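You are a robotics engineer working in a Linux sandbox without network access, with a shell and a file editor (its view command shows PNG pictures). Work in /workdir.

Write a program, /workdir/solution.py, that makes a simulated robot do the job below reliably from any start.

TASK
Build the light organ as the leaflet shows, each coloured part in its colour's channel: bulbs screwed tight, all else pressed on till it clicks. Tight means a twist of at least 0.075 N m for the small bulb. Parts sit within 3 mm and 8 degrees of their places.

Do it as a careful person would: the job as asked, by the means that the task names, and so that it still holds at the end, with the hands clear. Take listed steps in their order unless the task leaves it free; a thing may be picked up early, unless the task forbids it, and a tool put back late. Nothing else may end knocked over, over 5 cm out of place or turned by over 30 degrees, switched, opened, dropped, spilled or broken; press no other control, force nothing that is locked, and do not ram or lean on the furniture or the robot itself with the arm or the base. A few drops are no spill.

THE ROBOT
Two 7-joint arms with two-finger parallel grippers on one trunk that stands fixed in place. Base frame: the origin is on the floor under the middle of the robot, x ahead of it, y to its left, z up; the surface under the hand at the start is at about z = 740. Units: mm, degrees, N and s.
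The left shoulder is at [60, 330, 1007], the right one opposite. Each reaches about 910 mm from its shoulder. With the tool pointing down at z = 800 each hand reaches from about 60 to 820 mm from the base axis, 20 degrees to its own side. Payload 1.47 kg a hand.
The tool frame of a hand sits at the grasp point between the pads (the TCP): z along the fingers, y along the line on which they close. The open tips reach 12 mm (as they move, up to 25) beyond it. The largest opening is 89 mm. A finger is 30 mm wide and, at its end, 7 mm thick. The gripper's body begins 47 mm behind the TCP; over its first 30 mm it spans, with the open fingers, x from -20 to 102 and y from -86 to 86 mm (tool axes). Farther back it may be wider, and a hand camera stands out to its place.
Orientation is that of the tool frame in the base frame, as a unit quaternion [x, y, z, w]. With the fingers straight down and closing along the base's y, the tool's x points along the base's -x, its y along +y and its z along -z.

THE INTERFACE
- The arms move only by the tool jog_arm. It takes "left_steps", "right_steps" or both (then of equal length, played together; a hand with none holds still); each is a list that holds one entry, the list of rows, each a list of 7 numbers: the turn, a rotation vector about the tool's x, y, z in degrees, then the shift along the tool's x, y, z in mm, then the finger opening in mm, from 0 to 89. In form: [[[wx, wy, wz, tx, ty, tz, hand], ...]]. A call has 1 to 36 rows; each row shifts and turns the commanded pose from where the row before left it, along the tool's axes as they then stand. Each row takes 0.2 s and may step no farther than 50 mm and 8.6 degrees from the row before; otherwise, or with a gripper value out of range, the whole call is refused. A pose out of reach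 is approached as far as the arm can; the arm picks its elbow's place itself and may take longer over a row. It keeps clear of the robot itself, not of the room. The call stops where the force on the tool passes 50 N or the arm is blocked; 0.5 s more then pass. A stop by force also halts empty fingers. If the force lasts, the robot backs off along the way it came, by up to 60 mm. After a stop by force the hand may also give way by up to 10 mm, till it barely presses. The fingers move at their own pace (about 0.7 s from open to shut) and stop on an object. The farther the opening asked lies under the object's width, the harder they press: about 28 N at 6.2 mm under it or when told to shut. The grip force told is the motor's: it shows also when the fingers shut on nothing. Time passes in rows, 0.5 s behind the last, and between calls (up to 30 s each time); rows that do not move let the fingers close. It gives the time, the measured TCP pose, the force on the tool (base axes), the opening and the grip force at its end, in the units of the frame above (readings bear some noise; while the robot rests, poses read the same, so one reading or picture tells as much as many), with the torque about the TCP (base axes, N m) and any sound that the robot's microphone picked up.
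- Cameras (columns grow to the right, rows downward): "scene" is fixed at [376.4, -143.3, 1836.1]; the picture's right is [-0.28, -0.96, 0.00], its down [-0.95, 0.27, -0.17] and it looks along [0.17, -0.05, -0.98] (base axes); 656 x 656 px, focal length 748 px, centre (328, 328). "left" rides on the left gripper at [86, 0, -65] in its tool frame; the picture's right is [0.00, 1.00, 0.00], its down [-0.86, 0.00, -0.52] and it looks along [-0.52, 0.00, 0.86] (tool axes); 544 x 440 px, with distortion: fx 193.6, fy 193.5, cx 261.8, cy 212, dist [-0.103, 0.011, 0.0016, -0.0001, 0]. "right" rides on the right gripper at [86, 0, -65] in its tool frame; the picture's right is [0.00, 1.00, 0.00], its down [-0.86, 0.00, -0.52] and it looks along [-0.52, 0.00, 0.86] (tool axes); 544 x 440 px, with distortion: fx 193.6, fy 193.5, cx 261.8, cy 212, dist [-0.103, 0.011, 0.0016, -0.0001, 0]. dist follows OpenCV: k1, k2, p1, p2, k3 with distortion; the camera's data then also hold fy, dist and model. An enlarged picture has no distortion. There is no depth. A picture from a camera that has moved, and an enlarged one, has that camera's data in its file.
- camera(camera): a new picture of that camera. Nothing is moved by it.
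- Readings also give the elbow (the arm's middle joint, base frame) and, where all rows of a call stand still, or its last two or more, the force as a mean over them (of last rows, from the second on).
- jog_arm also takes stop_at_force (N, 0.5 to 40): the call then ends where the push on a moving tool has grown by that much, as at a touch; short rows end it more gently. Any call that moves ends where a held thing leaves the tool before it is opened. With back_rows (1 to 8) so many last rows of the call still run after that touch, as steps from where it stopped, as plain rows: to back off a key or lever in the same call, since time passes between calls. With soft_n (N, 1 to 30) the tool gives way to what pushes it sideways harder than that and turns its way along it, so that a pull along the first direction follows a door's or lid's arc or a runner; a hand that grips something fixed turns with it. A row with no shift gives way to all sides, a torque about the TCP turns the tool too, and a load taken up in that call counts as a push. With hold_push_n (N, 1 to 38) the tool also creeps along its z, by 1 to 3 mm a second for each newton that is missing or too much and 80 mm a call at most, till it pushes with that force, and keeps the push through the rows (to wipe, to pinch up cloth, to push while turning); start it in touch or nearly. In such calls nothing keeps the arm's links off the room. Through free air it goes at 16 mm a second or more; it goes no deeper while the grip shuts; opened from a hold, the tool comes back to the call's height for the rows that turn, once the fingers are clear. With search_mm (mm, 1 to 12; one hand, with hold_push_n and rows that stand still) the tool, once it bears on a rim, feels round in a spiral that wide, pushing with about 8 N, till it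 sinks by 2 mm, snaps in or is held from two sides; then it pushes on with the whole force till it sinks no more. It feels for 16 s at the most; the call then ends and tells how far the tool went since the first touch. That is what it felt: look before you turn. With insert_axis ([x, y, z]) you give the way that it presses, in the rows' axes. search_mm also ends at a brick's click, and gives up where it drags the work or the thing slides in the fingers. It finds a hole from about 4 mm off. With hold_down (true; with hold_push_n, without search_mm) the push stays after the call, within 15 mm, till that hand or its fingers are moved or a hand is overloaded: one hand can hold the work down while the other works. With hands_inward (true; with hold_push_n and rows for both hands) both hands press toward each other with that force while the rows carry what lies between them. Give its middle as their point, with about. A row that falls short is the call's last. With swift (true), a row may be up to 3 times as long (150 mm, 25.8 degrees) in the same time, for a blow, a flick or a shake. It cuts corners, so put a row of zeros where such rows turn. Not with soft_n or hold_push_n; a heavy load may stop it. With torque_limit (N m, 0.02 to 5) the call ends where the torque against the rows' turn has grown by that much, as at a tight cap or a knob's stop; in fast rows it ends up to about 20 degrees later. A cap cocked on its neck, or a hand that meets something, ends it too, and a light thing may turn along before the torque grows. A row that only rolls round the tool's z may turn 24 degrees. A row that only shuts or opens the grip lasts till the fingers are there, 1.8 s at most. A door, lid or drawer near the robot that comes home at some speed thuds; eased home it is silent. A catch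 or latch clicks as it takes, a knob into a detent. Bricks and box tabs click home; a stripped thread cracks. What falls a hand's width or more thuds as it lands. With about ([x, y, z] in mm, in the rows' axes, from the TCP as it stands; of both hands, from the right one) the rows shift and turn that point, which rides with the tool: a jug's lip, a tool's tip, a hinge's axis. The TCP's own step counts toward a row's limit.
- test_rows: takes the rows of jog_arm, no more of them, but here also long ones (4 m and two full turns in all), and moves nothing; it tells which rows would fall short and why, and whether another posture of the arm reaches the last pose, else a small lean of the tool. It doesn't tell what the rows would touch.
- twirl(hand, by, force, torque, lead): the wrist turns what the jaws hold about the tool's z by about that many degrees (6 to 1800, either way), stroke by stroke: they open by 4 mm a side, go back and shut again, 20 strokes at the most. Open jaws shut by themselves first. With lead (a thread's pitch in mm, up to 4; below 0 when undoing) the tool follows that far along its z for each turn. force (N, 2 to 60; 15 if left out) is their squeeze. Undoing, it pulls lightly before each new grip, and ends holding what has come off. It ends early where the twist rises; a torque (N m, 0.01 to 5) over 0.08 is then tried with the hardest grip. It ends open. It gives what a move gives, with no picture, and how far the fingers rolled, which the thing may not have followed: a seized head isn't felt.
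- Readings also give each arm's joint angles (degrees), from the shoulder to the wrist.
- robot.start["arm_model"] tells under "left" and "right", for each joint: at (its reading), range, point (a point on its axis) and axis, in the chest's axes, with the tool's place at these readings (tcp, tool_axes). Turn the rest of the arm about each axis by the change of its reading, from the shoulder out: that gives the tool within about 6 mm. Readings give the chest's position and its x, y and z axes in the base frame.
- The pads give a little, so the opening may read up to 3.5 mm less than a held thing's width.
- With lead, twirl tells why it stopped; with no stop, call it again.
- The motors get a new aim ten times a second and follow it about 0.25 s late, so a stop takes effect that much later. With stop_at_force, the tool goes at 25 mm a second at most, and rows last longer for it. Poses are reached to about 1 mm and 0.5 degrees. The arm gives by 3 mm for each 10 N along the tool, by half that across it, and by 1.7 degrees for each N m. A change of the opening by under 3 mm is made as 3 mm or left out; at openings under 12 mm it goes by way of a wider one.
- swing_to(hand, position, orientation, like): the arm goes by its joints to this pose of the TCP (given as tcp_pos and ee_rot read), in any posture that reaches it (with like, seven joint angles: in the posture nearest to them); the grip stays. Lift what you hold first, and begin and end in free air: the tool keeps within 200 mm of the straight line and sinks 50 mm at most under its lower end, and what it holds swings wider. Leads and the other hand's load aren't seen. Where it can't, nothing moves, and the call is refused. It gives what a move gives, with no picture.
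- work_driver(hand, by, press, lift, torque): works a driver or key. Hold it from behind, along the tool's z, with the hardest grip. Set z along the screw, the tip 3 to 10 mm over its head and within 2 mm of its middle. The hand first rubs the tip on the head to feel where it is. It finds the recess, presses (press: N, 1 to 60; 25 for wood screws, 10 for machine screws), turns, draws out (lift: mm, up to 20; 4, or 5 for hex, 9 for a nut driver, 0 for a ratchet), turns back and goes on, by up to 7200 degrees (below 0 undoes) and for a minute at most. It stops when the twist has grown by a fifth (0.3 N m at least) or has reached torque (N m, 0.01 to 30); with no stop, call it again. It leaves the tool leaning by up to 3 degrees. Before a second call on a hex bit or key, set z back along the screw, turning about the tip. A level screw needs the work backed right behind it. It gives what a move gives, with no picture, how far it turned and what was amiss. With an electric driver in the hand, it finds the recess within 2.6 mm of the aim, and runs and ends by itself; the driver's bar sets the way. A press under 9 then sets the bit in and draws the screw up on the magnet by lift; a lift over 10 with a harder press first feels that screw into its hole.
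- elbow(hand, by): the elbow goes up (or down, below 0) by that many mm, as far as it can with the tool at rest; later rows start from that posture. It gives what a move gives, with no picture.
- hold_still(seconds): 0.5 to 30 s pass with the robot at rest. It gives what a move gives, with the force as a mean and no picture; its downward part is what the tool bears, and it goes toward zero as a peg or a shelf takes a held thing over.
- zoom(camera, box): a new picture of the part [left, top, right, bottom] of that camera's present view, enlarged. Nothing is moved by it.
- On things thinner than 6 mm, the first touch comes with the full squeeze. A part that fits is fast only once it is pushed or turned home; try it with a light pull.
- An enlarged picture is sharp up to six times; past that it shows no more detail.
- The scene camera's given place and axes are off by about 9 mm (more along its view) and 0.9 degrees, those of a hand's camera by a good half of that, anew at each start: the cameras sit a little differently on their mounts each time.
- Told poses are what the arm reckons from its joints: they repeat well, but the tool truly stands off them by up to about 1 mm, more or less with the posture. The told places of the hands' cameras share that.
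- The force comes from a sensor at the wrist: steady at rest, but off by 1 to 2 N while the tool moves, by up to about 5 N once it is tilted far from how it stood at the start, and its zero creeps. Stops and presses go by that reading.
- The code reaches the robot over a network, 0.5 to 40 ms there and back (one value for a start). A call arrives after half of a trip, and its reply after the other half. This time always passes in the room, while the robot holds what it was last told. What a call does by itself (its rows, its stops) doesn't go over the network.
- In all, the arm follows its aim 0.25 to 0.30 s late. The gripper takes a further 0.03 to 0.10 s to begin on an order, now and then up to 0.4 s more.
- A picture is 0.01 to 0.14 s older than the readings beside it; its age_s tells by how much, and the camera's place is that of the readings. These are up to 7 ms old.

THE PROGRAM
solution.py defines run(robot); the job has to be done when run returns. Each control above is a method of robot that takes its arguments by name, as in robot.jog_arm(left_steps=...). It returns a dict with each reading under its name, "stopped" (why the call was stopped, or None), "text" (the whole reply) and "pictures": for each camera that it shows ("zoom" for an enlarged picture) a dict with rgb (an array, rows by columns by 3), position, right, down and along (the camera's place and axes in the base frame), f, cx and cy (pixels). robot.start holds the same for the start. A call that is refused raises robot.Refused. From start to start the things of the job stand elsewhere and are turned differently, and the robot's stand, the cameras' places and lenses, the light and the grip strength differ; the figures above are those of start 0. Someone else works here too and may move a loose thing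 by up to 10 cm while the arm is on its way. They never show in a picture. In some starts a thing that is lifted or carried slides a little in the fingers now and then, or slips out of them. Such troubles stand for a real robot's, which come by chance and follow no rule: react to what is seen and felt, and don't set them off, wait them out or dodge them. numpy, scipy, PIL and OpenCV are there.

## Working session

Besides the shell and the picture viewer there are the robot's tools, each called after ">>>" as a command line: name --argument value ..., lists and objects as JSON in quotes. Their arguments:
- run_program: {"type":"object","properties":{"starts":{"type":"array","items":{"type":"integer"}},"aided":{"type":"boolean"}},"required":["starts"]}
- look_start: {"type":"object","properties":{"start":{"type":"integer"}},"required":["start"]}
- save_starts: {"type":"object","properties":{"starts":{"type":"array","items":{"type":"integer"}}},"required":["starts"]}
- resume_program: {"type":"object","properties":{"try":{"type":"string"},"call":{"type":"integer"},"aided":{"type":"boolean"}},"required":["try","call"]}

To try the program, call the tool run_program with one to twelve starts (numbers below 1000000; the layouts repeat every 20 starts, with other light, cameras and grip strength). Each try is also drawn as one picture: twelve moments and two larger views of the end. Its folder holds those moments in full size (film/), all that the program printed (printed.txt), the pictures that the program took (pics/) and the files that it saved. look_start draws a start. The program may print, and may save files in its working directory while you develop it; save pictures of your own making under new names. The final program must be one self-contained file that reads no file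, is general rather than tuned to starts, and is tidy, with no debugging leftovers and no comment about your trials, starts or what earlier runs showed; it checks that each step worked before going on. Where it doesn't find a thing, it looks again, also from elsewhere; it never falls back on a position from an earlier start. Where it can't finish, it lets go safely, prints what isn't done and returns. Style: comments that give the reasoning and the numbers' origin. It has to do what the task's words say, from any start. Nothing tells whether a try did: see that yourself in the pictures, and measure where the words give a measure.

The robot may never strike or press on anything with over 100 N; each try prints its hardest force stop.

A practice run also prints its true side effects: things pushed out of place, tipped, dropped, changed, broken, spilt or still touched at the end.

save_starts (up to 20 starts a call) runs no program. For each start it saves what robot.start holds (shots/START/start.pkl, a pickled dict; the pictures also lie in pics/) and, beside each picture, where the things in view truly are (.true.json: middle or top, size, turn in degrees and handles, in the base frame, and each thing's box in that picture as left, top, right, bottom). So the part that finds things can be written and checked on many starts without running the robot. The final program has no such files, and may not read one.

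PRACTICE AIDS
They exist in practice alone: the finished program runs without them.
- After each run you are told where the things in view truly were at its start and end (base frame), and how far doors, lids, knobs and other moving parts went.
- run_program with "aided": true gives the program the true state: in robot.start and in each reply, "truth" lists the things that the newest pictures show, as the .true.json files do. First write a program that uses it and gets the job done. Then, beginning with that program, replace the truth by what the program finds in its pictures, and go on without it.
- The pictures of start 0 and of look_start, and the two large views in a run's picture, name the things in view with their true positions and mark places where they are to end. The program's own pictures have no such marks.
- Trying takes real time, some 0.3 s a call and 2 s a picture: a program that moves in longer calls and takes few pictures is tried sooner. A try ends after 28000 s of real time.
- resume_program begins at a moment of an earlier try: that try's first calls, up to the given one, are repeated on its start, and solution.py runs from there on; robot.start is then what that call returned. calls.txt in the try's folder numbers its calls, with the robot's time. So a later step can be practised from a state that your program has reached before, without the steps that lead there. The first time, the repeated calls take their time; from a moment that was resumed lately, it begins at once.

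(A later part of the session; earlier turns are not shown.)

```bash
cd /workdir && cat src/80_workplace.py
```

```text
# --------------------------------------------------------------------------
# Finding things
# --------------------------------------------------------------------------

KIT = [(FUSE, None), (RELAY, None), (BULB, None)] + [(kind, c) for kind in (CAP, CARD, DOME) for c in COLOURS]

# Out of the scene camera's view of the bench.
PARKED = {"left": pose([230, 620, 960], tool_turn(60)), "right": pose([120, -660, 960], tool_turn(-80))}


class Workplace:
    """The robot's arms and cameras, and what is known of the things on the bench."""

    def __init__(self, robot):
        self.left, self.right = self.arms = Arm(robot, "left"), Arm(robot, "right")
        self.scene = Camera(robot, "scene")
        self.cameras = {arm: Camera(robot, arm.name, arm) for arm in self.arms}
        self.board = None  # the pose of the base
        self.fixed = None  # heights of what is no part of the kit
        self.loose = []  # the parts on the bench
        self.fitted = []  # the parts at home, in the base's frame
        self.bare = []  # views of the empty base, each with the base's pose at the time
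        self.doubts = []  # places where taking a part has failed

    def park(self):
        for arm in self.arms:
            if arm.miss(PARKED[arm.name]) > 10:
                arm.swing(PARKED[arm.name])

    def tiles(self):
        """The whole scene in nine enlarged pictures, with the arms out of the way."""
        self.park()
        step = (self.scene.size[0] - 20) / 3
        return [self.scene.zoom([i * step, j * step, (i + 1) * step + 20, (j + 1) * step + 20])
                for i in range(3) for j in range(3)]

    def board_view(self, arm, roll, pitch, distance):
        """A pose from which the arm's camera sees the base, leaning out as far as it must."""
        centre = self.board[:3, 3]
        azimuth = heading(centre - arm.shoulder)
        for lean in range(0, 60, 10):
            t = viewing_pose(centre, rot(-lean * level(azimuth + 90)) @ tool_turn(azimuth + roll, pitch), distance)
            if arm.posture(t) is not None:
                return t
        return None

    def calibrate(self):
        """Finds the base, takes out the errors of the cameras' places, and maps the bench."""
        tiles = self.tiles()
        self.board = spot_board(tiles, (280, -600), (760, 50))
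        overview = self.scene.look(self.board[:3, 3], 150)
        self.board = seen = fit_board(overview, self.board, rise=10)[0]
        views, boards = [], []
        for arm, stations in ((self.right, ((-150, 12, 300), (-75, 0, 260), (0, 25, 340), (75, 0, 260), (150, 12, 300))),
                              (self.left, ((-150, 31, 330), (-60, 31, 300), (0, 31, 400), (60, 31, 300), (150, 31, 330)))):
            for station in stations:
                t = self.board_view(arm, *station)
                if t is None:
                    continue
                arm.swing(t)
                view = self.cameras[arm].look(self.board[:3, 3], 130)
                if not views:
                    self.board = spot_board([view], self.board[:2, 3] - 50, self.board[:2, 3] + 50)
                board, share = fit_board(view, self.board, (14, 6, 2.5, 1.2), rise=10)
                log('  cal', arm.name, station[0], share)  #D
                if share > 0.4:
                    views.append(view)
                    boards.append(board)
            arm.swing(PARKED[arm.name])
        self.board = calibrate(views, boards)
        self.bare = [(view, self.board) for view in views]
        self.scene.error = inv(overview.told) @ self.board @ inv(seen) @ overview.told
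        self.scene.error = fit_camera(overview, self.board)[0]
        self.loose = find_parts(tiles, BENCH, self.solids(), KIT)
        self.fixed = fixtures(tiles, self.solids() + [part.points for part in self.loose])
        log('  board', self.board[:3, 3], heading(self.board[:3, 0]))  #D

    def fitted_solids(self):
        return [apply(self.board, part.points) for part in self.fitted]

    def solids(self):
        """The base with all that is on it, as convex point sets."""
        plinth = box_corners((*BOARD_SIZE, BOARD_TOP), (0, 0, -BOARD_TOP / 2))
        return [apply(self.board, points) for points in [plinth] + FITTINGS] + self.fitted_solids()

    def heights(self, without=None):
        """How high things stand over each cell of the bench."""
        heights = self.fixed.copy()
        for points in self.solids() + [part.points for part in self.loose if part is not without]:
            np.maximum(heights, points[:, 2].max() - TABLE, out=heights, where=BENCH.cover(points, 1))
        return heights

    def survey(self):
        """Looks over the whole bench anew."""
        tiles = self.tiles()
        board, share = fit_board(self.scene.look(self.board[:3, 3], 150), self.board, solids=self.fitted_solids())
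        if share < 0.4:
            board = spot_board(tiles, self.board[:2, 3] - 130, self.board[:2, 3] + 130)
            board, share = fit_board(self.scene.look(board[:3, 3], 150), board, solids=self.fitted_solids())
        log('  survey', share, board[:3, 3] - self.board[:3, 3])  #D
        if share > 0.3:
            self.board = at_height(board, self.board[2, 3])
        self.loose = find_parts(tiles, BENCH, self.solids(), KIT)

    def sweep(self, kind, colour):
        """Looks straight down on the bench with the hand cameras, for a part that
        is hidden from the scene camera or out of its view."""
        self.park()
        views = []
        for arm, rows in ((self.right, (-690, -490, -290)), (self.left, (-100, 80))):
            camera = self.cameras[arm]
            for y, x in product(rows, (330, 530, 730)):
                places = [viewing_pose(np.array([x, y, TABLE]), tool_turn(0, pitch), 380) for pitch in (31, 45, 60)]
                for t in [t for t in places if arm.posture(t) is not None][:1]:
                    arm.swing(t)
                    views.append(camera.zoom([*(0.25 * camera.size), *(0.75 * camera.size)]))
            arm.swing(PARKED[arm.name])
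        known = [part for part in self.loose if part.kind is kind]
        self.loose += [part for part in find_parts(views, BENCH, self.solids(), [(kind, colour)])
                       if not any(overlap(part, other) for other in known)]

    def search_base(self, kind, colour):
        """Looks for a part that has fallen on the base. Two of the views of the empty
        base are taken again, and all that is as it was, or fitted since, is blanked."""
        self.park()
        views = []
        for bare, board in sorted(self.bare, key=lambda old: old[0].frame[2, 3]):
            arm, t = bare.camera.arm, self.board @ inv(board) @ bare.tool
            if len(views) == 2 or arm.posture(t) is None:
                continue
            arm.swing(t)
            view = bare.camera.look(self.board[:3, 3], 130)
            now = fit_board(view, self.board, solids=self.fitted_solids())[0]
            corners = box_corners((*BOARD_SIZE, 0))[::2]
            warp = cv2.getPerspectiveTransform(bare.project(apply(board, corners)).astype(np.float32),
                                               view.project(apply(now, corners)).astype(np.float32))
            old = cv2.warpPerspective(bare.smooth, warp, view.rgb.shape[1::-1])
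            # Shadows darken by up to a third, and edges shift by a few pixels.
            same = ((view.smooth < cv2.dilate(old, disc(5)) + 25) & (view.smooth > cv2.erode(old, disc(5)) / 1.5 - 10)).all(-1)
            blank = ~closed(opened(~same, 3), 15)
            for points in self.fitted_solids():
                blank |= view.cover(apply(now @ inv(self.board), points), 1.5)
            view.blank(blank | ~view.cover(apply(now, box_corners((*BOARD_SIZE, 60), 8 * EZ)), 25))
            views.append(view)
            self.park()
        part = len(views) == 2 and find_lodged(views, Grid(self.board[:2, 3] - 150, self.board[:2, 3] + 150, 1.0), kind, colour)
        note(self, "base", views, part or Part(kind, colour, self.board), None if part else 130)  #D
        if part and part.score > 0.35 and apply(inv(self.board), part.centre)[2] > 0:
            self.loose = [other for other in self.loose if not overlap(part, other)] + [part]

    def trust(self, part):
        """A part's score, less for each failure to take one from its place."""
        return part.score - 0.15 * sum(np.linalg.norm(part.centre - place) < 12 for place in self.doubts)

    def candidate(self, kind, colour):
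        """The loose part that is most surely of the kind wanted. One that lies on
        the base comes first, as it is in the way."""
        def seen():  # the leaflet's pictures look like parts, too
            return [part for part in self.loose if part.kind is kind and part.colour == colour
                    and BENCH.lookup(self.fixed, part.centre) <= RACK_HEIGHT]

        due = 1 if colour else 3 - sum(part.kind is kind for part in self.fitted)
        if sum(part.score > 0.5 for part in seen()) < due or max(map(self.trust, seen())) < 0.3:
            self.search_base(kind, colour)
        if max(map(self.trust, seen()), default=0) < 0.3:
            self.sweep(kind, colour)
        log('  candidates', *[f'{p.centre[0]:.0f},{p.centre[1]:.0f}:{self.trust(p):.2f}{"L"*p.lodged}' for p in seen()])  #D
        if not seen():
            raise Setback("it is nowhere to be seen")
        return max(seen(), key=lambda part: self.trust(part) + 0.4 * part.lodged)

    def look_at(self, arm, part):
        """Takes the part's pose from close by."""
        view = self.cameras[arm].look(part.centre, part.kind.radius + 15)
        fit = fit_part([view], part, (6, 4, 2, 1.5), hidden=behind_fingers(view.tool, arm.gap))
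        piece = apply(part.pose, part.kind.pieces[0][0].mean(0))
        other = find_at(view, part.kind, part.colour, view.project(piece))
        if other.score > fit.score + 0.1:
            fit = other
        note(self, "look", [view], fit)  #D
        if fit.score < 0.7 and self.fixed[BENCH.cover(fit.points, 2)].any():
            fit = self.look_from_aside(arm, fit, view)
        if fit.score < 0.4:
            raise Setback("it is not where it was")
        part.pose, part.score, part.top_known, part.lodged = fit.pose, fit.score, fit.top_known, fit.lodged
        return view

    def look_from_aside(self, arm, part, view):
        """With a second view, tells whether a part that touches a rack is up on it."""
        start = arm.told
        arm.move(shifted(start, 25 * EZ - 50 * level(arm.azimuth(start))))
        views = [view, self.cameras[arm].look(part.centre, part.kind.radius + 25)]
        arm.move(start)
        resting = fit_part(views, part, (4, 3, 2, 1.5))
        lodged = find_lodged(views, Grid(part.centre[:2] - 55, part.centre[:2] + 55, 1.0), part.kind, part.colour)
        log('  aside', resting.score, lodged and lodged.score, lodged and lodged.centre - resting.centre)  #D
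        note(self, "aside", views[1:], lodged or resting)  #D
        return lodged if lodged and lodged.score > resting.score + 0.08 else resting

    def look_at_board(self, place):
        """Takes the base's pose anew with the right hand's camera, as it slides
        easily; place is where it matters most. Tells whether the picture was clear."""
        arm = self.right
        view = self.cameras[arm].look(0.4 * place + 0.6 * self.board[:3, 3], 120)
        solids = self.fitted_solids() + [apply(view.tool, box_corners(high - low, (high + low) / 2))
                                         for low, high in gripper_boxes(arm.gap)[3:]]
        if arm.load is not None:
            solids.append(apply(view.tool, arm.load.points))
        board, share = fit_board(view, self.board, solids=solids)
        if share < 0.6:
            board, share = max((board, share), fit_board(view, self.board, (14, 6, 2.5, 1.2), solids), key=lambda fit: fit[1])
        log('  board', share, self.board[:3, :3].T @ (apply(board @ inv(self.board), place) - place), heading(board[:3, 0]) - heading(self.board[:3, 0]))  #D
        if share > 0.45:
            self.board = at_height(board, self.board[2, 3])
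        return share > 0.45

    def find_board(self):
        """Looks for the base up to 130 mm from where it was, with the right hand well over it."""
        centre = self.board[:3, 3]
        view = self.cameras[self.right].look(centre, 200)
        old, self.board = self.board, at_height(spot_board([view], centre[:2] - 130, centre[:2] + 130), centre[2])
        if not self.look_at_board(self.board[:3, 3]):
            self.board = old
            raise Setback("the base is not where it was")

    def look_at_load(self, holder, viewer):
        """Where the held part is in the fingers, as it can slide and turn between the pads."""
        load = holder.load
        view = self.cameras[viewer].look(apply(holder.pose, load.centre), load.kind.radius + 15)
        tool = view.tool if viewer is holder else holder.pose
        # A hand's own camera looks between its fingers and cannot tell how far off the part is.
        spread = (0.6, 0.2, 0.6, 0.5, 1, 0.5) if viewer is holder else (3, 0.4, 3, 0.4, 5, 0.4)
        hidden = behind_fingers(tool, holder.gap)

        def fit_from(x, z, tilt):
            guess = load.at(tool @ pose(load.centre + [x, 0, z], rot(tilt * EY) @ load.pose[:3, :3]))
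            fit = fit_part([view], guess, (4, 3, 2, 1.5), spread, tool[:3, :3], hidden)
            return fit.score - 0.005 * np.hypot(x, z) - 0.002 * abs(tilt), fit

        fits = [fit_from(0, 0, 0)]
        if fits[0][0] < 0.8 and viewer is holder:
            fits += [fit_from(s, s, 0) for s in (-7, -3.5, 3.5, 7)]
        elif fits[0][0] < 0.8:
            fits += [fit_from(x, z, tilt) for x in (-6, 0, 6) for z in (-6, 0, 6, 12) for tilt in (-15, 0, 15)]
        fit = max(fits, key=lambda fit: fit[0])[1]
        note(self, "load", [view], fit)  #D
        fit = fit.at(inv(tool) @ fit.pose, fit.score)
        log('  load', holder.name[0], 'by', viewer.name[0], fit.score, fit.centre - load.centre, rotvec(fit.pose[:3, :3] @ load.pose[:3, :3].T))  #D
        return fit
```

```bash
cd /workdir && cat src/85_hands.py
```

```text
# --------------------------------------------------------------------------
# Getting a part into the right hand, its top towards the wrist
# --------------------------------------------------------------------------

WAITING = {"left": pose([330, 330, 930], tool_turn(0)), "right": pose([330, -520, 930], tool_turn(-30))}
MEETING = np.array([400.0, 20.0, 850.0])  # where a part goes from hand to hand
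PASSING = unit([0, 1, -1])  # there, the way from the part's top to its foot
HOVER = 70.0  # from here the hand camera sees the place of a grip, 30 degrees from above


class Hands(Workplace):
    def __init__(self, robot):
        super().__init__(robot)
        self.failed = []  # grips that did not work

    def travel(self, arm, goal, opening=None):
        """Up, across and down, 25 mm over everything and over a dome that may have been moved."""
        points = gripper_points(round(max(arm.gap, opening or 0)))[::5]
        if arm.load is not None:
            points = np.vstack([points, arm.load.points])
        heights = np.maximum(cv2.dilate(self.heights(), disc(31)), 50)
        way = [arm.told] + arm.route(goal)
        swept = np.array([apply(t, points) for t in way])
        rise = (TABLE + 25 + BENCH.lookup(heights, swept) - swept[..., 2]).max(1)
        low = np.array([t[2, 3] for t in way]) + np.maximum(rise, 0)
        low = np.minimum(np.maximum.accumulate(low), np.maximum.accumulate(low[::-1])[::-1])  # no dips
        low = [max(low[max(0, k - 1):k + 2]) if 0 < k < len(way) - 1 else z for k, z in enumerate(low)]
        arm.move(*[at_height(t, z) for t, z in zip(way, low)], goal, opening=opening)

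    def make_way(self, arm):
        """Takes the other arm out of this one's way."""
        other = self.left if arm is self.right else self.right
        if other.hand * other.told[1, 3] > other.hand * WAITING[other.name][1, 3] + 5:
            self.travel(other, WAITING[other.name])

    def reachable(self, arm, tool, gap, lift=HOVER + 30):
        """Whether the arm gets there and to that height over it, 12 mm clear of the leaflet."""
        if abs(arm.roll(tool)) > 160 or any(arm.posture(shifted(tool, up * EZ)) is None for up in (lift, 0)):
            return False
        points = apply(tool, gripper_points(round(gap))[::3])
        near = np.max([BENCH.lookup(self.fixed, points + 12 * level(a)) for a in (0, 90, -90)], 0)
        return not ((near > RACK_HEIGHT) & (TABLE + near > points[:, 2] + 10)).any()

    def find_top(self, part):
        """Looks at a relay or a cap from one side after another till its print shows."""
        blank = []
        for turn in (45, 225, 135, 315, 0, 180, 90, 270):
            sides = [s * axis for axis in part.pose[:3, :3].T if abs(axis[2]) < 0.5 for s in (1, -1)]
            unseen = [side for side in sides if not any(side @ normal > 0.7 for normal in blank)]
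            t = pose(part.centre + 75 * EZ, tool_turn(heading(sides[0]) + turn))
            t = shifted(t, 15 * t[:3, 0])
            arms = [arm for arm in self.arms if self.reachable(arm, t, 70, 40)]
            if not arms or not any(side @ t[:3, 0] > 0.5 for side in unseen):
                continue
            arm = arms[-1] if part.kind is CAP else arms[0]
            self.make_way(arm)
            self.travel(arm, t, 70)
            view = self.look_at(arm, part)
            if part.lodged or self.read_top(view, part, blank):
                return

    def read_top(self, view, part, blank):
        """Turns the part's frame so that its top is where the view shows print, or
        underneath if all other faces are blank. Tells whether the top is known."""
        marks = face_marks(view, part)
        top, mark = max(marks, key=lambda face: face[1])
        blank += [normal for normal, _ in marks]
        log('  marks', [(n.round().astype(int).tolist(), round(float(m), 2)) for n, m in marks])  #D
        if mark < 0.3:
            faces = [s * axis for axis in part.pose[:3, :3].T for s in (1, -1) if s * axis[2] > -0.5]
            if not all(any(face @ normal > 0.7 for normal in blank) for face in faces):
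                return False
            top = -EZ
        part.pose, part.top_known = with_top(view, part, top).pose, True
        return True

    def final_grip(self, part, heights, roll=160):
        """The arm and the grip with which the part can be taken as it lies, or None."""
        if upside_down(part) or part.lodged:
            return None
        arm, grips = (self.right, top_grips(part)) if part.pose[2, 2] > 0.9 else (self.left, low_grips(part))
        for grip in sorted(grips, key=lambda grip: abs(arm.roll(grip.tool)) - 10 * grip.width):
            if abs(arm.roll(grip.tool)) < roll and not clash(grip.tool, grip.opening, heights) \
                    and not any(map(grip.resembles, self.failed)) and self.reachable(arm, grip.tool, grip.opening):
                return arm, grip
        return None

    def any_grip(self, part, arms):
        """The arm and the grip that best get the part out of where it lies."""
        heights, best = self.heights(part), (np.inf, None, None)
        for cost, grip in any_grips(part):
            if cost > best[0]:
                break
            cost += 2 * np.sqrt(clash(grip.tool, grip.opening, heights)) + 4 * sum(map(grip.resembles, self.failed))
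            if upside_down(part) and grip.tool[2, 0] < 0.6:  # it takes a leaning hand to tip it over
                cost += 8
            for arm in arms:
                total = cost + abs(arm.roll(grip.tool)) / 500
                if total < best[0] and self.reachable(arm, grip.tool, grip.opening):
                    best = (total, arm, grip)
        if best[1] is None:
            raise Setback("it is out of reach")
        return best[1:]

    def hover(self, arm, part, grip):
        self.make_way(arm)
        self.travel(arm, shifted(grip.tool, HOVER * EZ), max(grip.opening, 30))
        if not part.lodged:
            self.look_at(arm, part)

    def grasp(self, arm, part, grip):
        """From the hover down onto the part, and up with it."""
        arm.move(shifted(grip.tool, (HOVER - 10) * EZ), opening=grip.opening, within=0.8)
        self.failed.append(grip)
        if arm.feel(grip.tool, 6):
            log('  touched', arm.pose[2, 3] - grip.tool[2, 3])  #D
            tips = apply(arm.pose, gripper_points(round(grip.opening)))[:, 2].min()
            if arm.pose[2, 3] > grip.tool[2, 3] + 3 and (grip.exact or tips > part.points[:, 2].max() - 4):
                raise Setback("the fingers met something on their way down")
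            arm.retreat(0.8 * EZ)
        arm.fingers(0)
        if not grip.holds(arm.gap):
            raise Setback(f"the fingers closed to {arm.gap} mm instead of {grip.width:.0f}")
        self.failed.pop()
        self.loose.remove(part)
        arm.load = part.at(inv(arm.pose) @ pose(part.centre, rot(grip.skew * EZ) @ part.pose[:3, :3]))
        arm.rest = grip.tool[:3, :3]
        arm.move(shifted(grip.tool, HOVER * EZ))

    def lay_down(self, arm, suits=None):
        """Sets what the arm holds on a free place, if possible one that suits."""
        heights, load = self.heights(), arm.load
        room = cv2.distanceTransform((heights == 0).astype(np.uint8), cv2.DIST_L2, 3)
        spots = [np.array([x, y, TABLE]) for x in range(320, 660, 20) for y in range(-460, 160, 20)]
        spots.sort(key=lambda spot: np.linalg.norm(spot[:2] - [430, -20]) / 20 - min(BENCH.lookup(room, spot), 70))
        lowest = np.vstack([load.points, gripper_points(round(arm.gap))]) @ arm.rest[2]
        for spot, yaw in product(spots[:80], sorted(range(-180, 180, 30), key=abs)):
            turn = rot(yaw * EZ) @ arm.rest
            tool = pose(spot - np.r_[turn[:2] @ load.centre, lowest.min()], turn)
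            there = load.at(tool @ load.pose, 0.9)
            if not clash(shifted(tool, EZ), arm.gap + 12, heights) and self.reachable(arm, tool, WIDE) \
                    and (suits is None or suits(there, heights)):
                self.make_way(arm)
                self.travel(arm, shifted(tool, HOVER * EZ))
                touched = arm.feel(shifted(tool, 8 * EZ), 5) or arm.feel(tool, 5, 3)
                if touched:
                    arm.retreat(0.5 * EZ)
                arm.load = None
                arm.fingers(arm.gap + 12)
                self.loose.append(there)
                arm.move(shifted(tool, HOVER * EZ))
                return there
        if suits is None:
            raise Setback("there is no free place on the bench")
        return self.lay_down(arm)

    def fetch(self, part):
        """Takes a part that lies too far away, hemmed in or badly turned with any
        grip, and lays it in the middle, where both hands can get at it."""
        arm, grip = self.any_grip(part, self.arms)
        for _ in range(2):
            self.hover(arm, part, grip)
            grip = self.any_grip(part, [arm])[1]
            if np.allclose(grip.tool[:3, :3], arm.told[:3, :3], atol=0.3):
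                break
        else:
            self.travel(arm, shifted(grip.tool, HOVER * EZ))
        log('  fetch', arm.name, angle_between(grip.tool[:3, 2], -EZ), 'skew', grip.skew, 'play', (grip.opening - grip.width) / 2, 'clash', clash(grip.tool, grip.opening, self.heights(part)))  #D
        self.grasp(arm, part, grip)
        if upside_down(part) and grip.tool[2, 0] > 0.6:
            arm.rest = arm.rest @ rot(-75 * EY)
        there = self.lay_down(arm, lambda there, heights: not there.top_known or self.final_grip(there, heights, 120))
        if part.lodged or upside_down(part):  # it has settled in some way of its own
            self.survey()
            return self.candidate(part.kind, part.colour)
        return there

    def take(self, part):
        """Ends with the part in the right hand, its top towards the wrist."""
        for _ in range(4):
            if not part.top_known and not part.lodged:
                self.find_top(part)
            plan = part.top_known and self.final_grip(part, self.heights(part))
            if plan:
                arm, grip = plan
                self.hover(arm, part, grip)
                plan = part.top_known and self.final_grip(part, self.heights(part), 165)
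                if plan and plan[0] is arm:
                    if not np.allclose(plan[1].tool[:3, :3], arm.told[:3, :3], atol=0.3):
                        continue
                    self.grasp(arm, part, plan[1])
                    if arm is self.left:
                        self.hand_over()
                    return
            part = self.fetch(part)
        raise Setback("it does not come to lie so that it can be taken")

    def hand_over(self):
        """The hands meet at a right angle, so the right one gets the part from its top end."""
        left, right = self.left, self.right
        giving = np.column_stack([PASSING, EX, np.cross(PASSING, EX)])
        self.travel(left, pose(MEETING - giving @ left.load.centre, giving))

        def taking():
            held = left.load.at(left.pose @ left.load.pose)
            along = -held.pose[:3, 2]
            side = unit(EX - along * along[0])
            width = np.ptp(extent(held, np.cross(along, side)))
            depth = 5.5 if held.kind is CAP else DEPTHS[held.kind]
            place = held.centre + along * (depth - held.kind.size[2] / 2 - tip_reach(width))
            return held, Grip(pose(place, np.column_stack([side, np.cross(along, side), along])), width, 6)

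        held, grip = taking()
        self.travel(right, backed(grip.tool, DEPTHS[held.kind] + 25), grip.opening)
        fit = self.look_at_load(left, right)
        if fit.score > 0.4:
            left.load = fit
        held, grip = taking()
        right.move(backed(grip.tool, DEPTHS[held.kind] + 6))
        if right.feel(grip.tool, 6):
            raise Setback("the hands met in the hand-over")
        right.fingers(0)
        if not grip.holds(right.gap):
            raise Setback("the right hand did not get hold of it")
        left.load, right.load, right.rest = None, held.at(inv(right.pose) @ held.pose), tool_turn(0)
        right.load.pose[1, 3] = 0  # the fingers centre it
        left.fingers(left.gap + 12)
        left.move(backed(left.told, 50))

    def gauge(self):
        """Measures the right hand's load at the meeting place, where the left camera
        sees it from beside a finger. Gives what the right camera makes of it then."""
        left, right = self.left, self.right
        if np.linalg.norm(apply(right.pose, right.load.centre) - MEETING) > 25:
            showing = np.column_stack([EX, np.cross(PASSING, EX), PASSING])
            self.make_way(right)
            self.travel(right, pose(MEETING - showing @ right.load.centre, showing))
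        self.travel(left, pose(MEETING + [0, 80, 80], tool_turn(90)))
        fit = self.look_at_load(right, left)
        if fit.score < 0.4:
            raise Setback("it is not in the fingers as it should be")
        right.load = fit
        right.load.pose[1, 3] = 0
        return self.look_at_load(right, right)
```

```bash
cd /workdir && cat src/90_job.py
```

```text
# --------------------------------------------------------------------------
# Fitting the parts
# --------------------------------------------------------------------------

class Seat:
    """Where a kind of part goes, in the frame of the middle channel. The heights
    are those of the part's middle, felt with the arm: at home, in the seat's
    mouth before the click, and on the rim when it has missed by a little."""

    def __init__(self, x, y, home, mouth, rim):
        self.x, self.y, self.home, self.mouth, self.rim = x, y, home, mouth, rim


# In the order of the leaflet's steps.
SEATS = {FUSE: Seat(0, -24, 11.0, 15.8, 18.4), RELAY: Seat(-16, -56, 10.2, 11.8, 17.5),
         CAP: Seat(19, -54, 17.7, 19.3, 27.5), BULB: Seat(0, 48, 29.5, 36.3, 46.5),
         CARD: Seat(0, 5, 24.1, 30.0, 35.0), DOME: Seat(0, 48, 33.6, 34.2, 38.4)}

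HELD_PUSH = 20.0  # parts begin to slide in the fingers at 25 N
FULL_PUSH = 48.0  # push fits take up to 45 N, and a move stops at 50 N
TIGHT = 0.1  # N m; a third more than the task asks, for what the wrist feels besides
THREAD = 2.7  # a bulb sinks by this much in a turn


class Job(Hands):
    def __init__(self, robot):
        super().__init__(robot)
        self.misses = []  # for each part so far: what its aim hangs on, and by how much it was off
        self.done = []  # pairs of a kind and a channel

    def seat(self, kind, channel):
        seat = SEATS[kind]
        return self.board @ pose([seat.x + (channel - 1) * PITCH, seat.y, seat.home])

    def aim_terms(self, tool):
        """The aim is off by a millimetre or two: partly along the tool's x, from
        the gauging of the load, and partly along the bench, from the arm's sag."""
        return np.column_stack([tool[:2, 0] * (self.right.load.kind is not FUSE), np.eye(2)])

    def note_miss(self, channel):
        """The seat has drawn the load into place, which shows the error of the aim."""
        right = self.right
        miss = apply(right.pose, right.load.centre) - self.seat(right.load.kind, channel)[:3, 3]
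        self.misses.append(np.column_stack([self.aim_terms(right.pose), np.clip(miss[:2], -3, 3)]))

    def tool_at(self, channel, height):
        """The right hand's pose with its load's middle at that height over the seat."""
        right, load = self.right, self.right.load
        place = at_height(self.seat(load.kind, channel), self.board[2, 3] + height)
        turns = np.array([0.0, 180.0])
        if load.kind in (BULB, DOME):  # round; the fingers go between the neighbours
            turns += heading(self.board[:3, 0]) - heading((place @ inv(load.pose))[:3, 1])
        tool = min((place @ pose(turn=rot(turn * EZ)) @ inv(load.pose) for turn in turns),
                   key=lambda tool: abs(right.roll(tool)))
        rows = np.vstack([np.eye(3, 4) * 0.7] + self.misses)  # the first three keep the estimate modest
        error = np.linalg.lstsq(rows[:, :3], rows[:, 3], rcond=None)[0]
        return shifted(tool, np.r_[self.aim_terms(tool) @ error, 0])

    def load_height(self):
        return apply(self.right.pose, self.right.load.centre)[2] - self.board[2, 3]

    def approach(self, channel):
        """Brings the load to just over its seat, looking at the base on the way."""
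        right, kind = self.right, self.right.load.kind
        self.make_way(right)
        self.travel(right, self.tool_at(channel, SEATS[kind].rim + 60))
        if not self.look_at_board(self.seat(kind, channel)[:3, 3]):
            self.travel(right, self.tool_at(1, 180))
            self.find_board()
        if right.miss(self.tool_at(channel, SEATS[kind].rim + 60)) > 5:
            self.travel(right, self.tool_at(channel, SEATS[kind].rim + 60))
        if right.feel(self.tool_at(channel, SEATS[kind].rim + 15), 5):
            raise Setback("it met something over its seat")
        right.move(right.told)
        self.look_at_board(self.seat(kind, channel)[:3, 3])

    def touch_down(self, channel, aside=0.0):
        """Lowers the load onto its seat and presses lightly. Tells whether it is in the mouth."""
        right, seat = self.right, SEATS[self.right.load.kind]
        right.move(shifted(self.tool_at(channel, seat.rim + 4 + 4 * (right.load.kind is BULB)), aside), within=0.7)
        right.tare()
        where(self, 'over', channel)  #D
        right.feel(at_height(right.told, self.tool_at(channel, seat.mouth - 2.5)[2, 3]), 3, 2)
        right.push(7, self.tool_at(channel, seat.home)[2, 3])
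        where(self, 'light', channel)  #D
        return self.in_mouth()

    def pressed_end(self):
        """How far from the load's middle, along the base, the push on it acts."""
        right = self.right
        return (right.pressure_point(self.board[2, 3] + 12) - apply(right.pose, right.load.centre)) @ self.board[:3, 0]

    def in_mouth(self):
        seat = SEATS[self.right.load.kind]
        limit = min((seat.mouth + seat.rim) / 2, seat.mouth + 3)
        if self.right.load.kind is FUSE:  # the two heights lie close; on an end plate, that end bears the push
            limit += 0.5 if abs(self.pressed_end()) < 8 else -0.5
        return self.right.clicked or self.load_height() < limit

    def enter(self, channel):
        """Sets the load into the mouth of its seat; tells whether it went in."""
        right = self.right
        right.clicked = False
        if self.touch_down(channel):
            return True
        if right.load.kind is not FUSE:
            right.ease()
            right.jog([right.told] * 3, hold_push_n=10, search_mm=3.5)
            right.jog([right.told] * 3)
            where(self, 'search', channel)  #D
            return self.in_mouth()
        # The clips lead a fuse in sideways, but it can land on an end plate. The
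        # push then acts at that end, and it is set down again towards the other.
        along, aside = self.board[:3, 0], 0.0
        for _ in range(6):
            log('   end', self.pressed_end())  #D
            aside -= 0.7 * np.sign(self.pressed_end())
            right.ease()
            right.retreat(4 * EZ)
            if self.touch_down(channel, aside * along):
                return True
        return False

    def insert(self, channel):
        """Gets the load into its seat's mouth. If it has slid in the fingers on
        the way there, or does not go in, it is measured anew."""
        right = self.right
        fuse = right.load.kind is FUSE  # held by its ends, it is hidden from the left camera
        for _ in range(1 if fuse else 3):
            before = right.load if fuse else self.gauge()
            self.approach(channel)
            now = self.look_at_load(right, right)
            # Pale parts are hard to make out against the base; a slide of theirs shows at the touch.
            if min(now.score, before.score) < 0.6 or np.linalg.norm(now.centre - before.centre) < 2.5:
                if self.enter(channel):
                    return
                right.ease()
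                right.retreat(40 * EZ)
            log('  AGAIN')  #D
        raise Setback("it does not go into its seat")

    def let_go(self, channel):
        """Opens the fingers round the load in its seat. Gives the grip that held it."""
        right = self.right
        right.ease()
        where(self, f'held {right.clicked}', channel)  #D
        self.note_miss(channel)
        grip, right.load = Grip(right.pose, right.gap, 4), None
        right.fingers(grip.opening)
        return grip

    def press(self, part, force):
        """Presses on the part's top with the shut fingertips. Tells how far it then is from home."""
        right = self.right
        yaw = yaw_and_lean(right.told[:3, :3])[0]
        top = pose(np.r_[part.centre[:2], part.points[:, 2].max() + tip_reach(0)], tool_turn(yaw))
        right.fingers(0)
        right.move(shifted(top, 16 * EZ))
        right.tare()
        right.feel(shifted(top, -4 * EZ), 2, 2)
        before = right.pose[2, 3] - top[2, 3]  #D
        got = 0  #D
        if force and not right.clicked:
            got = right.push(force, top[2, 3] - 3)
            if not right.clicked and got > force - 3:
                right.bear(force + 8)
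        height = right.pose[2, 3] - top[2, 3]
        log('   press', before, '->', height, 'at', got, right.clicked)  #D
        right.ease()
        right.retreat(40 * EZ)
        return height

    def screw_in(self, part):
        """Turns the bulb that stands in its socket till it is tight. Tells whether it is."""
        right, tight = self.right, False
        for _ in range(4):
            reply = right.twirl(by=1800, force=20, torque=TIGHT, lead=THREAD)
            log('   twirl', reply.get("fingers rolled"), reply["stopped"], reply.get("heard"))  #D
            tight = "twist" in str(reply["stopped"])
            if tight:
                break
        right.retreat(45 * EZ)
        return abs(self.press(part, 0)) < 3 and tight

    def press_home(self, part):
        """Tells whether the part has clicked and stands at its proper height."""
        self.right.retreat(45 * EZ)
        return abs(self.press(part, FULL_PUSH)) < 3 and self.right.clicked

    def take_back(self, load, grip):
        """Takes a part that is not surely home by its top again and pulls lightly.
        If it is fast, it is left there; else it comes out in the fingers."""
        right = self.right
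        right.move(shifted(grip.tool, 30 * EZ), opening=grip.opening + 4)
        if right.feel(grip.tool, 4):
            right.retreat(EZ)
        if load.kind is BULB:
            right.twirl(by=-1500, force=30, lead=-THREAD)
        right.tare()
        right.fingers(0)
        if not grip.holds(right.gap):
            raise Setback("it has fallen out of its seat")
        right.load = load
        for _ in range(5):  # the weakest push fit holds 5 N; the arm gives 1 mm for 3 N
            right.jog([shifted(right.told, 0.7 * EZ)] * 3)
            log('   pull', right.force - right.free_force)  #D
            if (right.force - right.free_force)[2] < -2.5:
                right.ease()
                right.load = None
                right.fingers(grip.opening)
                right.retreat(45 * EZ)
                return
        right.retreat(45 * EZ)
        raise Setback("it did not go home")

    def fit(self, kind, channel):
        """Takes a part of that kind and fits it in the channel."""
        right = self.right
        part = self.candidate(kind, None if (kind, None) in KIT else COLOURS[channel])
        self.doubts.append(part.centre.copy())
        self.take(part)
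        self.doubts.pop()
        self.insert(channel)
        load, part = right.load, right.load.at(self.seat(kind, channel))
        if kind not in (FUSE, BULB):
            right.push(HELD_PUSH, self.tool_at(channel, SEATS[kind].home - 2)[2, 3])
        grip = self.let_go(channel)
        if not (self.screw_in(part) if kind is BULB else self.press_home(part)):
            log('  NOT HOME')  #D
            self.take_back(load, grip)
        note(self, "done", [self.cameras[right].look(part.centre, kind.radius + 15)], part)  #D
        self.fitted.append(part.at(inv(self.board) @ part.pose))
        self.done.append((kind, channel))
        self.failed.clear()

    def clear_hands(self):
        """Draws both hands back from whatever they touch, and lays down what they hold."""
        for arm in self.arms:
            arm.told = arm.pose
            arm.jog([arm.told] * 4)  # fingers that have lost their load go on closing
            if arm.gap < 3:
                arm.load = None
        for arm in self.arms[::-1]:
            if arm.load is None:
                arm.fingers(max(arm.opening, arm.gap + 8))
            arm.retreat(-50 * arm.told[:3, 2])
        for arm in self.arms:
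            if arm.load is not None:
                self.lay_down(arm)
            if arm.told[2, 3] < WAITING[arm.name][2, 3]:
                self.travel(arm, WAITING[arm.name])

    def recover(self):
        """After a setback: hands clear and empty, and a fresh look at the bench."""
        for _ in range(4):
            try:
                self.clear_hands()
                self.survey()
                return
            except Setback as why:
                log('  SETBACK in recover', why)  #D
        raise Setback("the hands do not get clear")

    def build(self):
        if self.board is None:
            self.calibrate()
        for kind, channel in product(SEATS, range(3)):
            for _ in range(6):
                if (kind, channel) in self.done:
                    break
                checkpoint(self, f'{kind.name} {channel}')  #D
                try:
                    self.fit(kind, channel)
                except Setback as why:
                    log('  SETBACK', why)  #D
                    self.recover()
        self.tiles()


def run(robot):
    Job(robot).build()
```

```bash
cd /workdir && cat tmp/ed.py tmp/st.py tmp/t12.py; ls runs; ls exp; nproc
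```

```text
def sub(f,a,b,n=1):
    f='/workdir/src/'+f; s=open(f).read(); assert s.count(a)>=1,(f,a); open(f,'w').write(s.replace(a,b,n))
def between(f,a,b,new):
    f='/workdir/src/'+f; s=open(f).read(); i=s.index(a); j=s.index(b,i) if b else len(s); open(f,'w').write(s[:i]+new+s[j:])
import sys; sys.path.insert(0,'/workdir/tmp')
exec(open('/workdir/tmp/core.py').read()); exec(open('/workdir/exp/h.py').read())
np.set_printoptions(suppress=True,precision=2,linewidth=200)
class Dummy: n=0;t=0
REC[0]=Dummy()
def state(run,n): return Up(io.BytesIO(zlib.decompress(open(f'/workdir/runs/{run}/state{n}.z','rb').read()))).load()
def showmap(job,c,r=120,fn='/workdir/tmp/b.png'):
    h=job.heights(); col,row=BENCH.cells(np.array(c)).astype(int)
    im=np.clip(h*4,0,255).astype(np.uint8)[max(0,row-r):row+r,max(0,col-r):col+r][::-1,::-1]
    cv2.imwrite(fn,cv2.resize(im,None,fx=2,fy=2,interpolation=cv2.INTER_NEAREST))
import json,glob
def picfile(run,call):
    z=[int(l.split()[0]) for l in open(f'/workdir/runs/{run}/calls.txt') if l.split() and l.split()[-1]=='zoom']
    fs=sorted(glob.glob(f'/workdir/runs/{run}/pics/*_zoom.png'),key=lambda f:int(f.split('/')[-1].split('_')[0]))
    return fs[z.index(call)]
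def V(run,call,cam):
    f=picfile(run,call); d=json.load(open(f.replace('.png','.json'))); d['rgb']=cv2.imread(f)[...,::-1].copy()
    return View(d,cam,None if cam.arm is None else camera_frame(d)@inv(cam.mount))
def row(ims,fn='/workdir/tmp/a.png',w=600):
    ims=[cv2.resize(np.clip(im,0,255).astype(np.uint8),(w,int(w*im.shape[0]/im.shape[1])),interpolation=cv2.INTER_AREA) for im in ims]; h=max(i.shape[0] for i in ims)
    cv2.imwrite(fn,np.hstack([np.pad(i,((0,h-i.shape[0]),(0,0),(0,0))) for i in ims])[...,::-1])
from off import *
import core,time
core.log=lambda *a:None
for S in STARTS:
    cams,views,b,truth,arms=load_cal(S)
    tiles=[v for t,v in views if t.startswith('tile')] or [v for t,v in views if v.camera.name=='scene' and t!='sboard']
    j=Job.__new__(Job); j.board=b; j.fitted=[]; j.failed=[]; j.doubts=[]
    j.left,j.right=j.arms=(arms['left'],arms['right']) if isinstance(arms,dict) else tuple(arms)
    j.loose=find_parts(tiles,BENCH,j.solids(),KIT); j.fixed=fixtures(tiles,j.solids()+[p.points for p in j.loose])
    out=[];t0=time.time()
    for kind,col in KIT:
        c=sorted([p for p in j.loose if p.kind is kind and p.colour==col and BENCH.lookup(j.fixed,p.centre)<=RACK_HEIGHT],key=lambda p:-p.score)
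        n=1 if col else 3
        if len(c)!=n: out.append(f'{col} {kind.name}: '+' '.join(f'({p.centre[0]:.0f},{p.centre[1]:.0f}){p.score:.2f}' for p in c[:n+2]))
        for p in c[:n]:
            try:
                a,g=j.any_grip(p,j.arms); k=clash(g.tool,g.opening,j.heights(p))
                if k or g.skew: out.append(f'  GRIP {p} {p.centre.round()} {a.name} lean {angle_between(g.tool[:3,2],-EZ):.0f} skew {g.skew} clash {k}')
            except Setback as e: out.append(f'  UNREACH {p} {p.centre.round()}')
    print(S,f'{time.time()-t0:.1f}s'); print('\n'.join('   '+o for o in out))
002_start0
003_start0
004_start2
005_start2
006_start0
006_start14
006_start3
007_start0
007_start1
007_start12
007_start13
007_start18
007_start2
007_start3
007_start4
007_start5
007_start6
007_start7
007_start9
008_start0
009_start0
010_start0
011_start0
011_start2
011_start3
012_start0
013_start0
013_start3
014_start2
014_start3
014_start4
015_start0
015_start1
015_start10
015_start12
015_start13
015_start3
015_start4
015_start5
015_start6
015_start7
015_start8
015_start9
collect.py
e1.py
e2.py
e3.py
full.py
h.py
2
```

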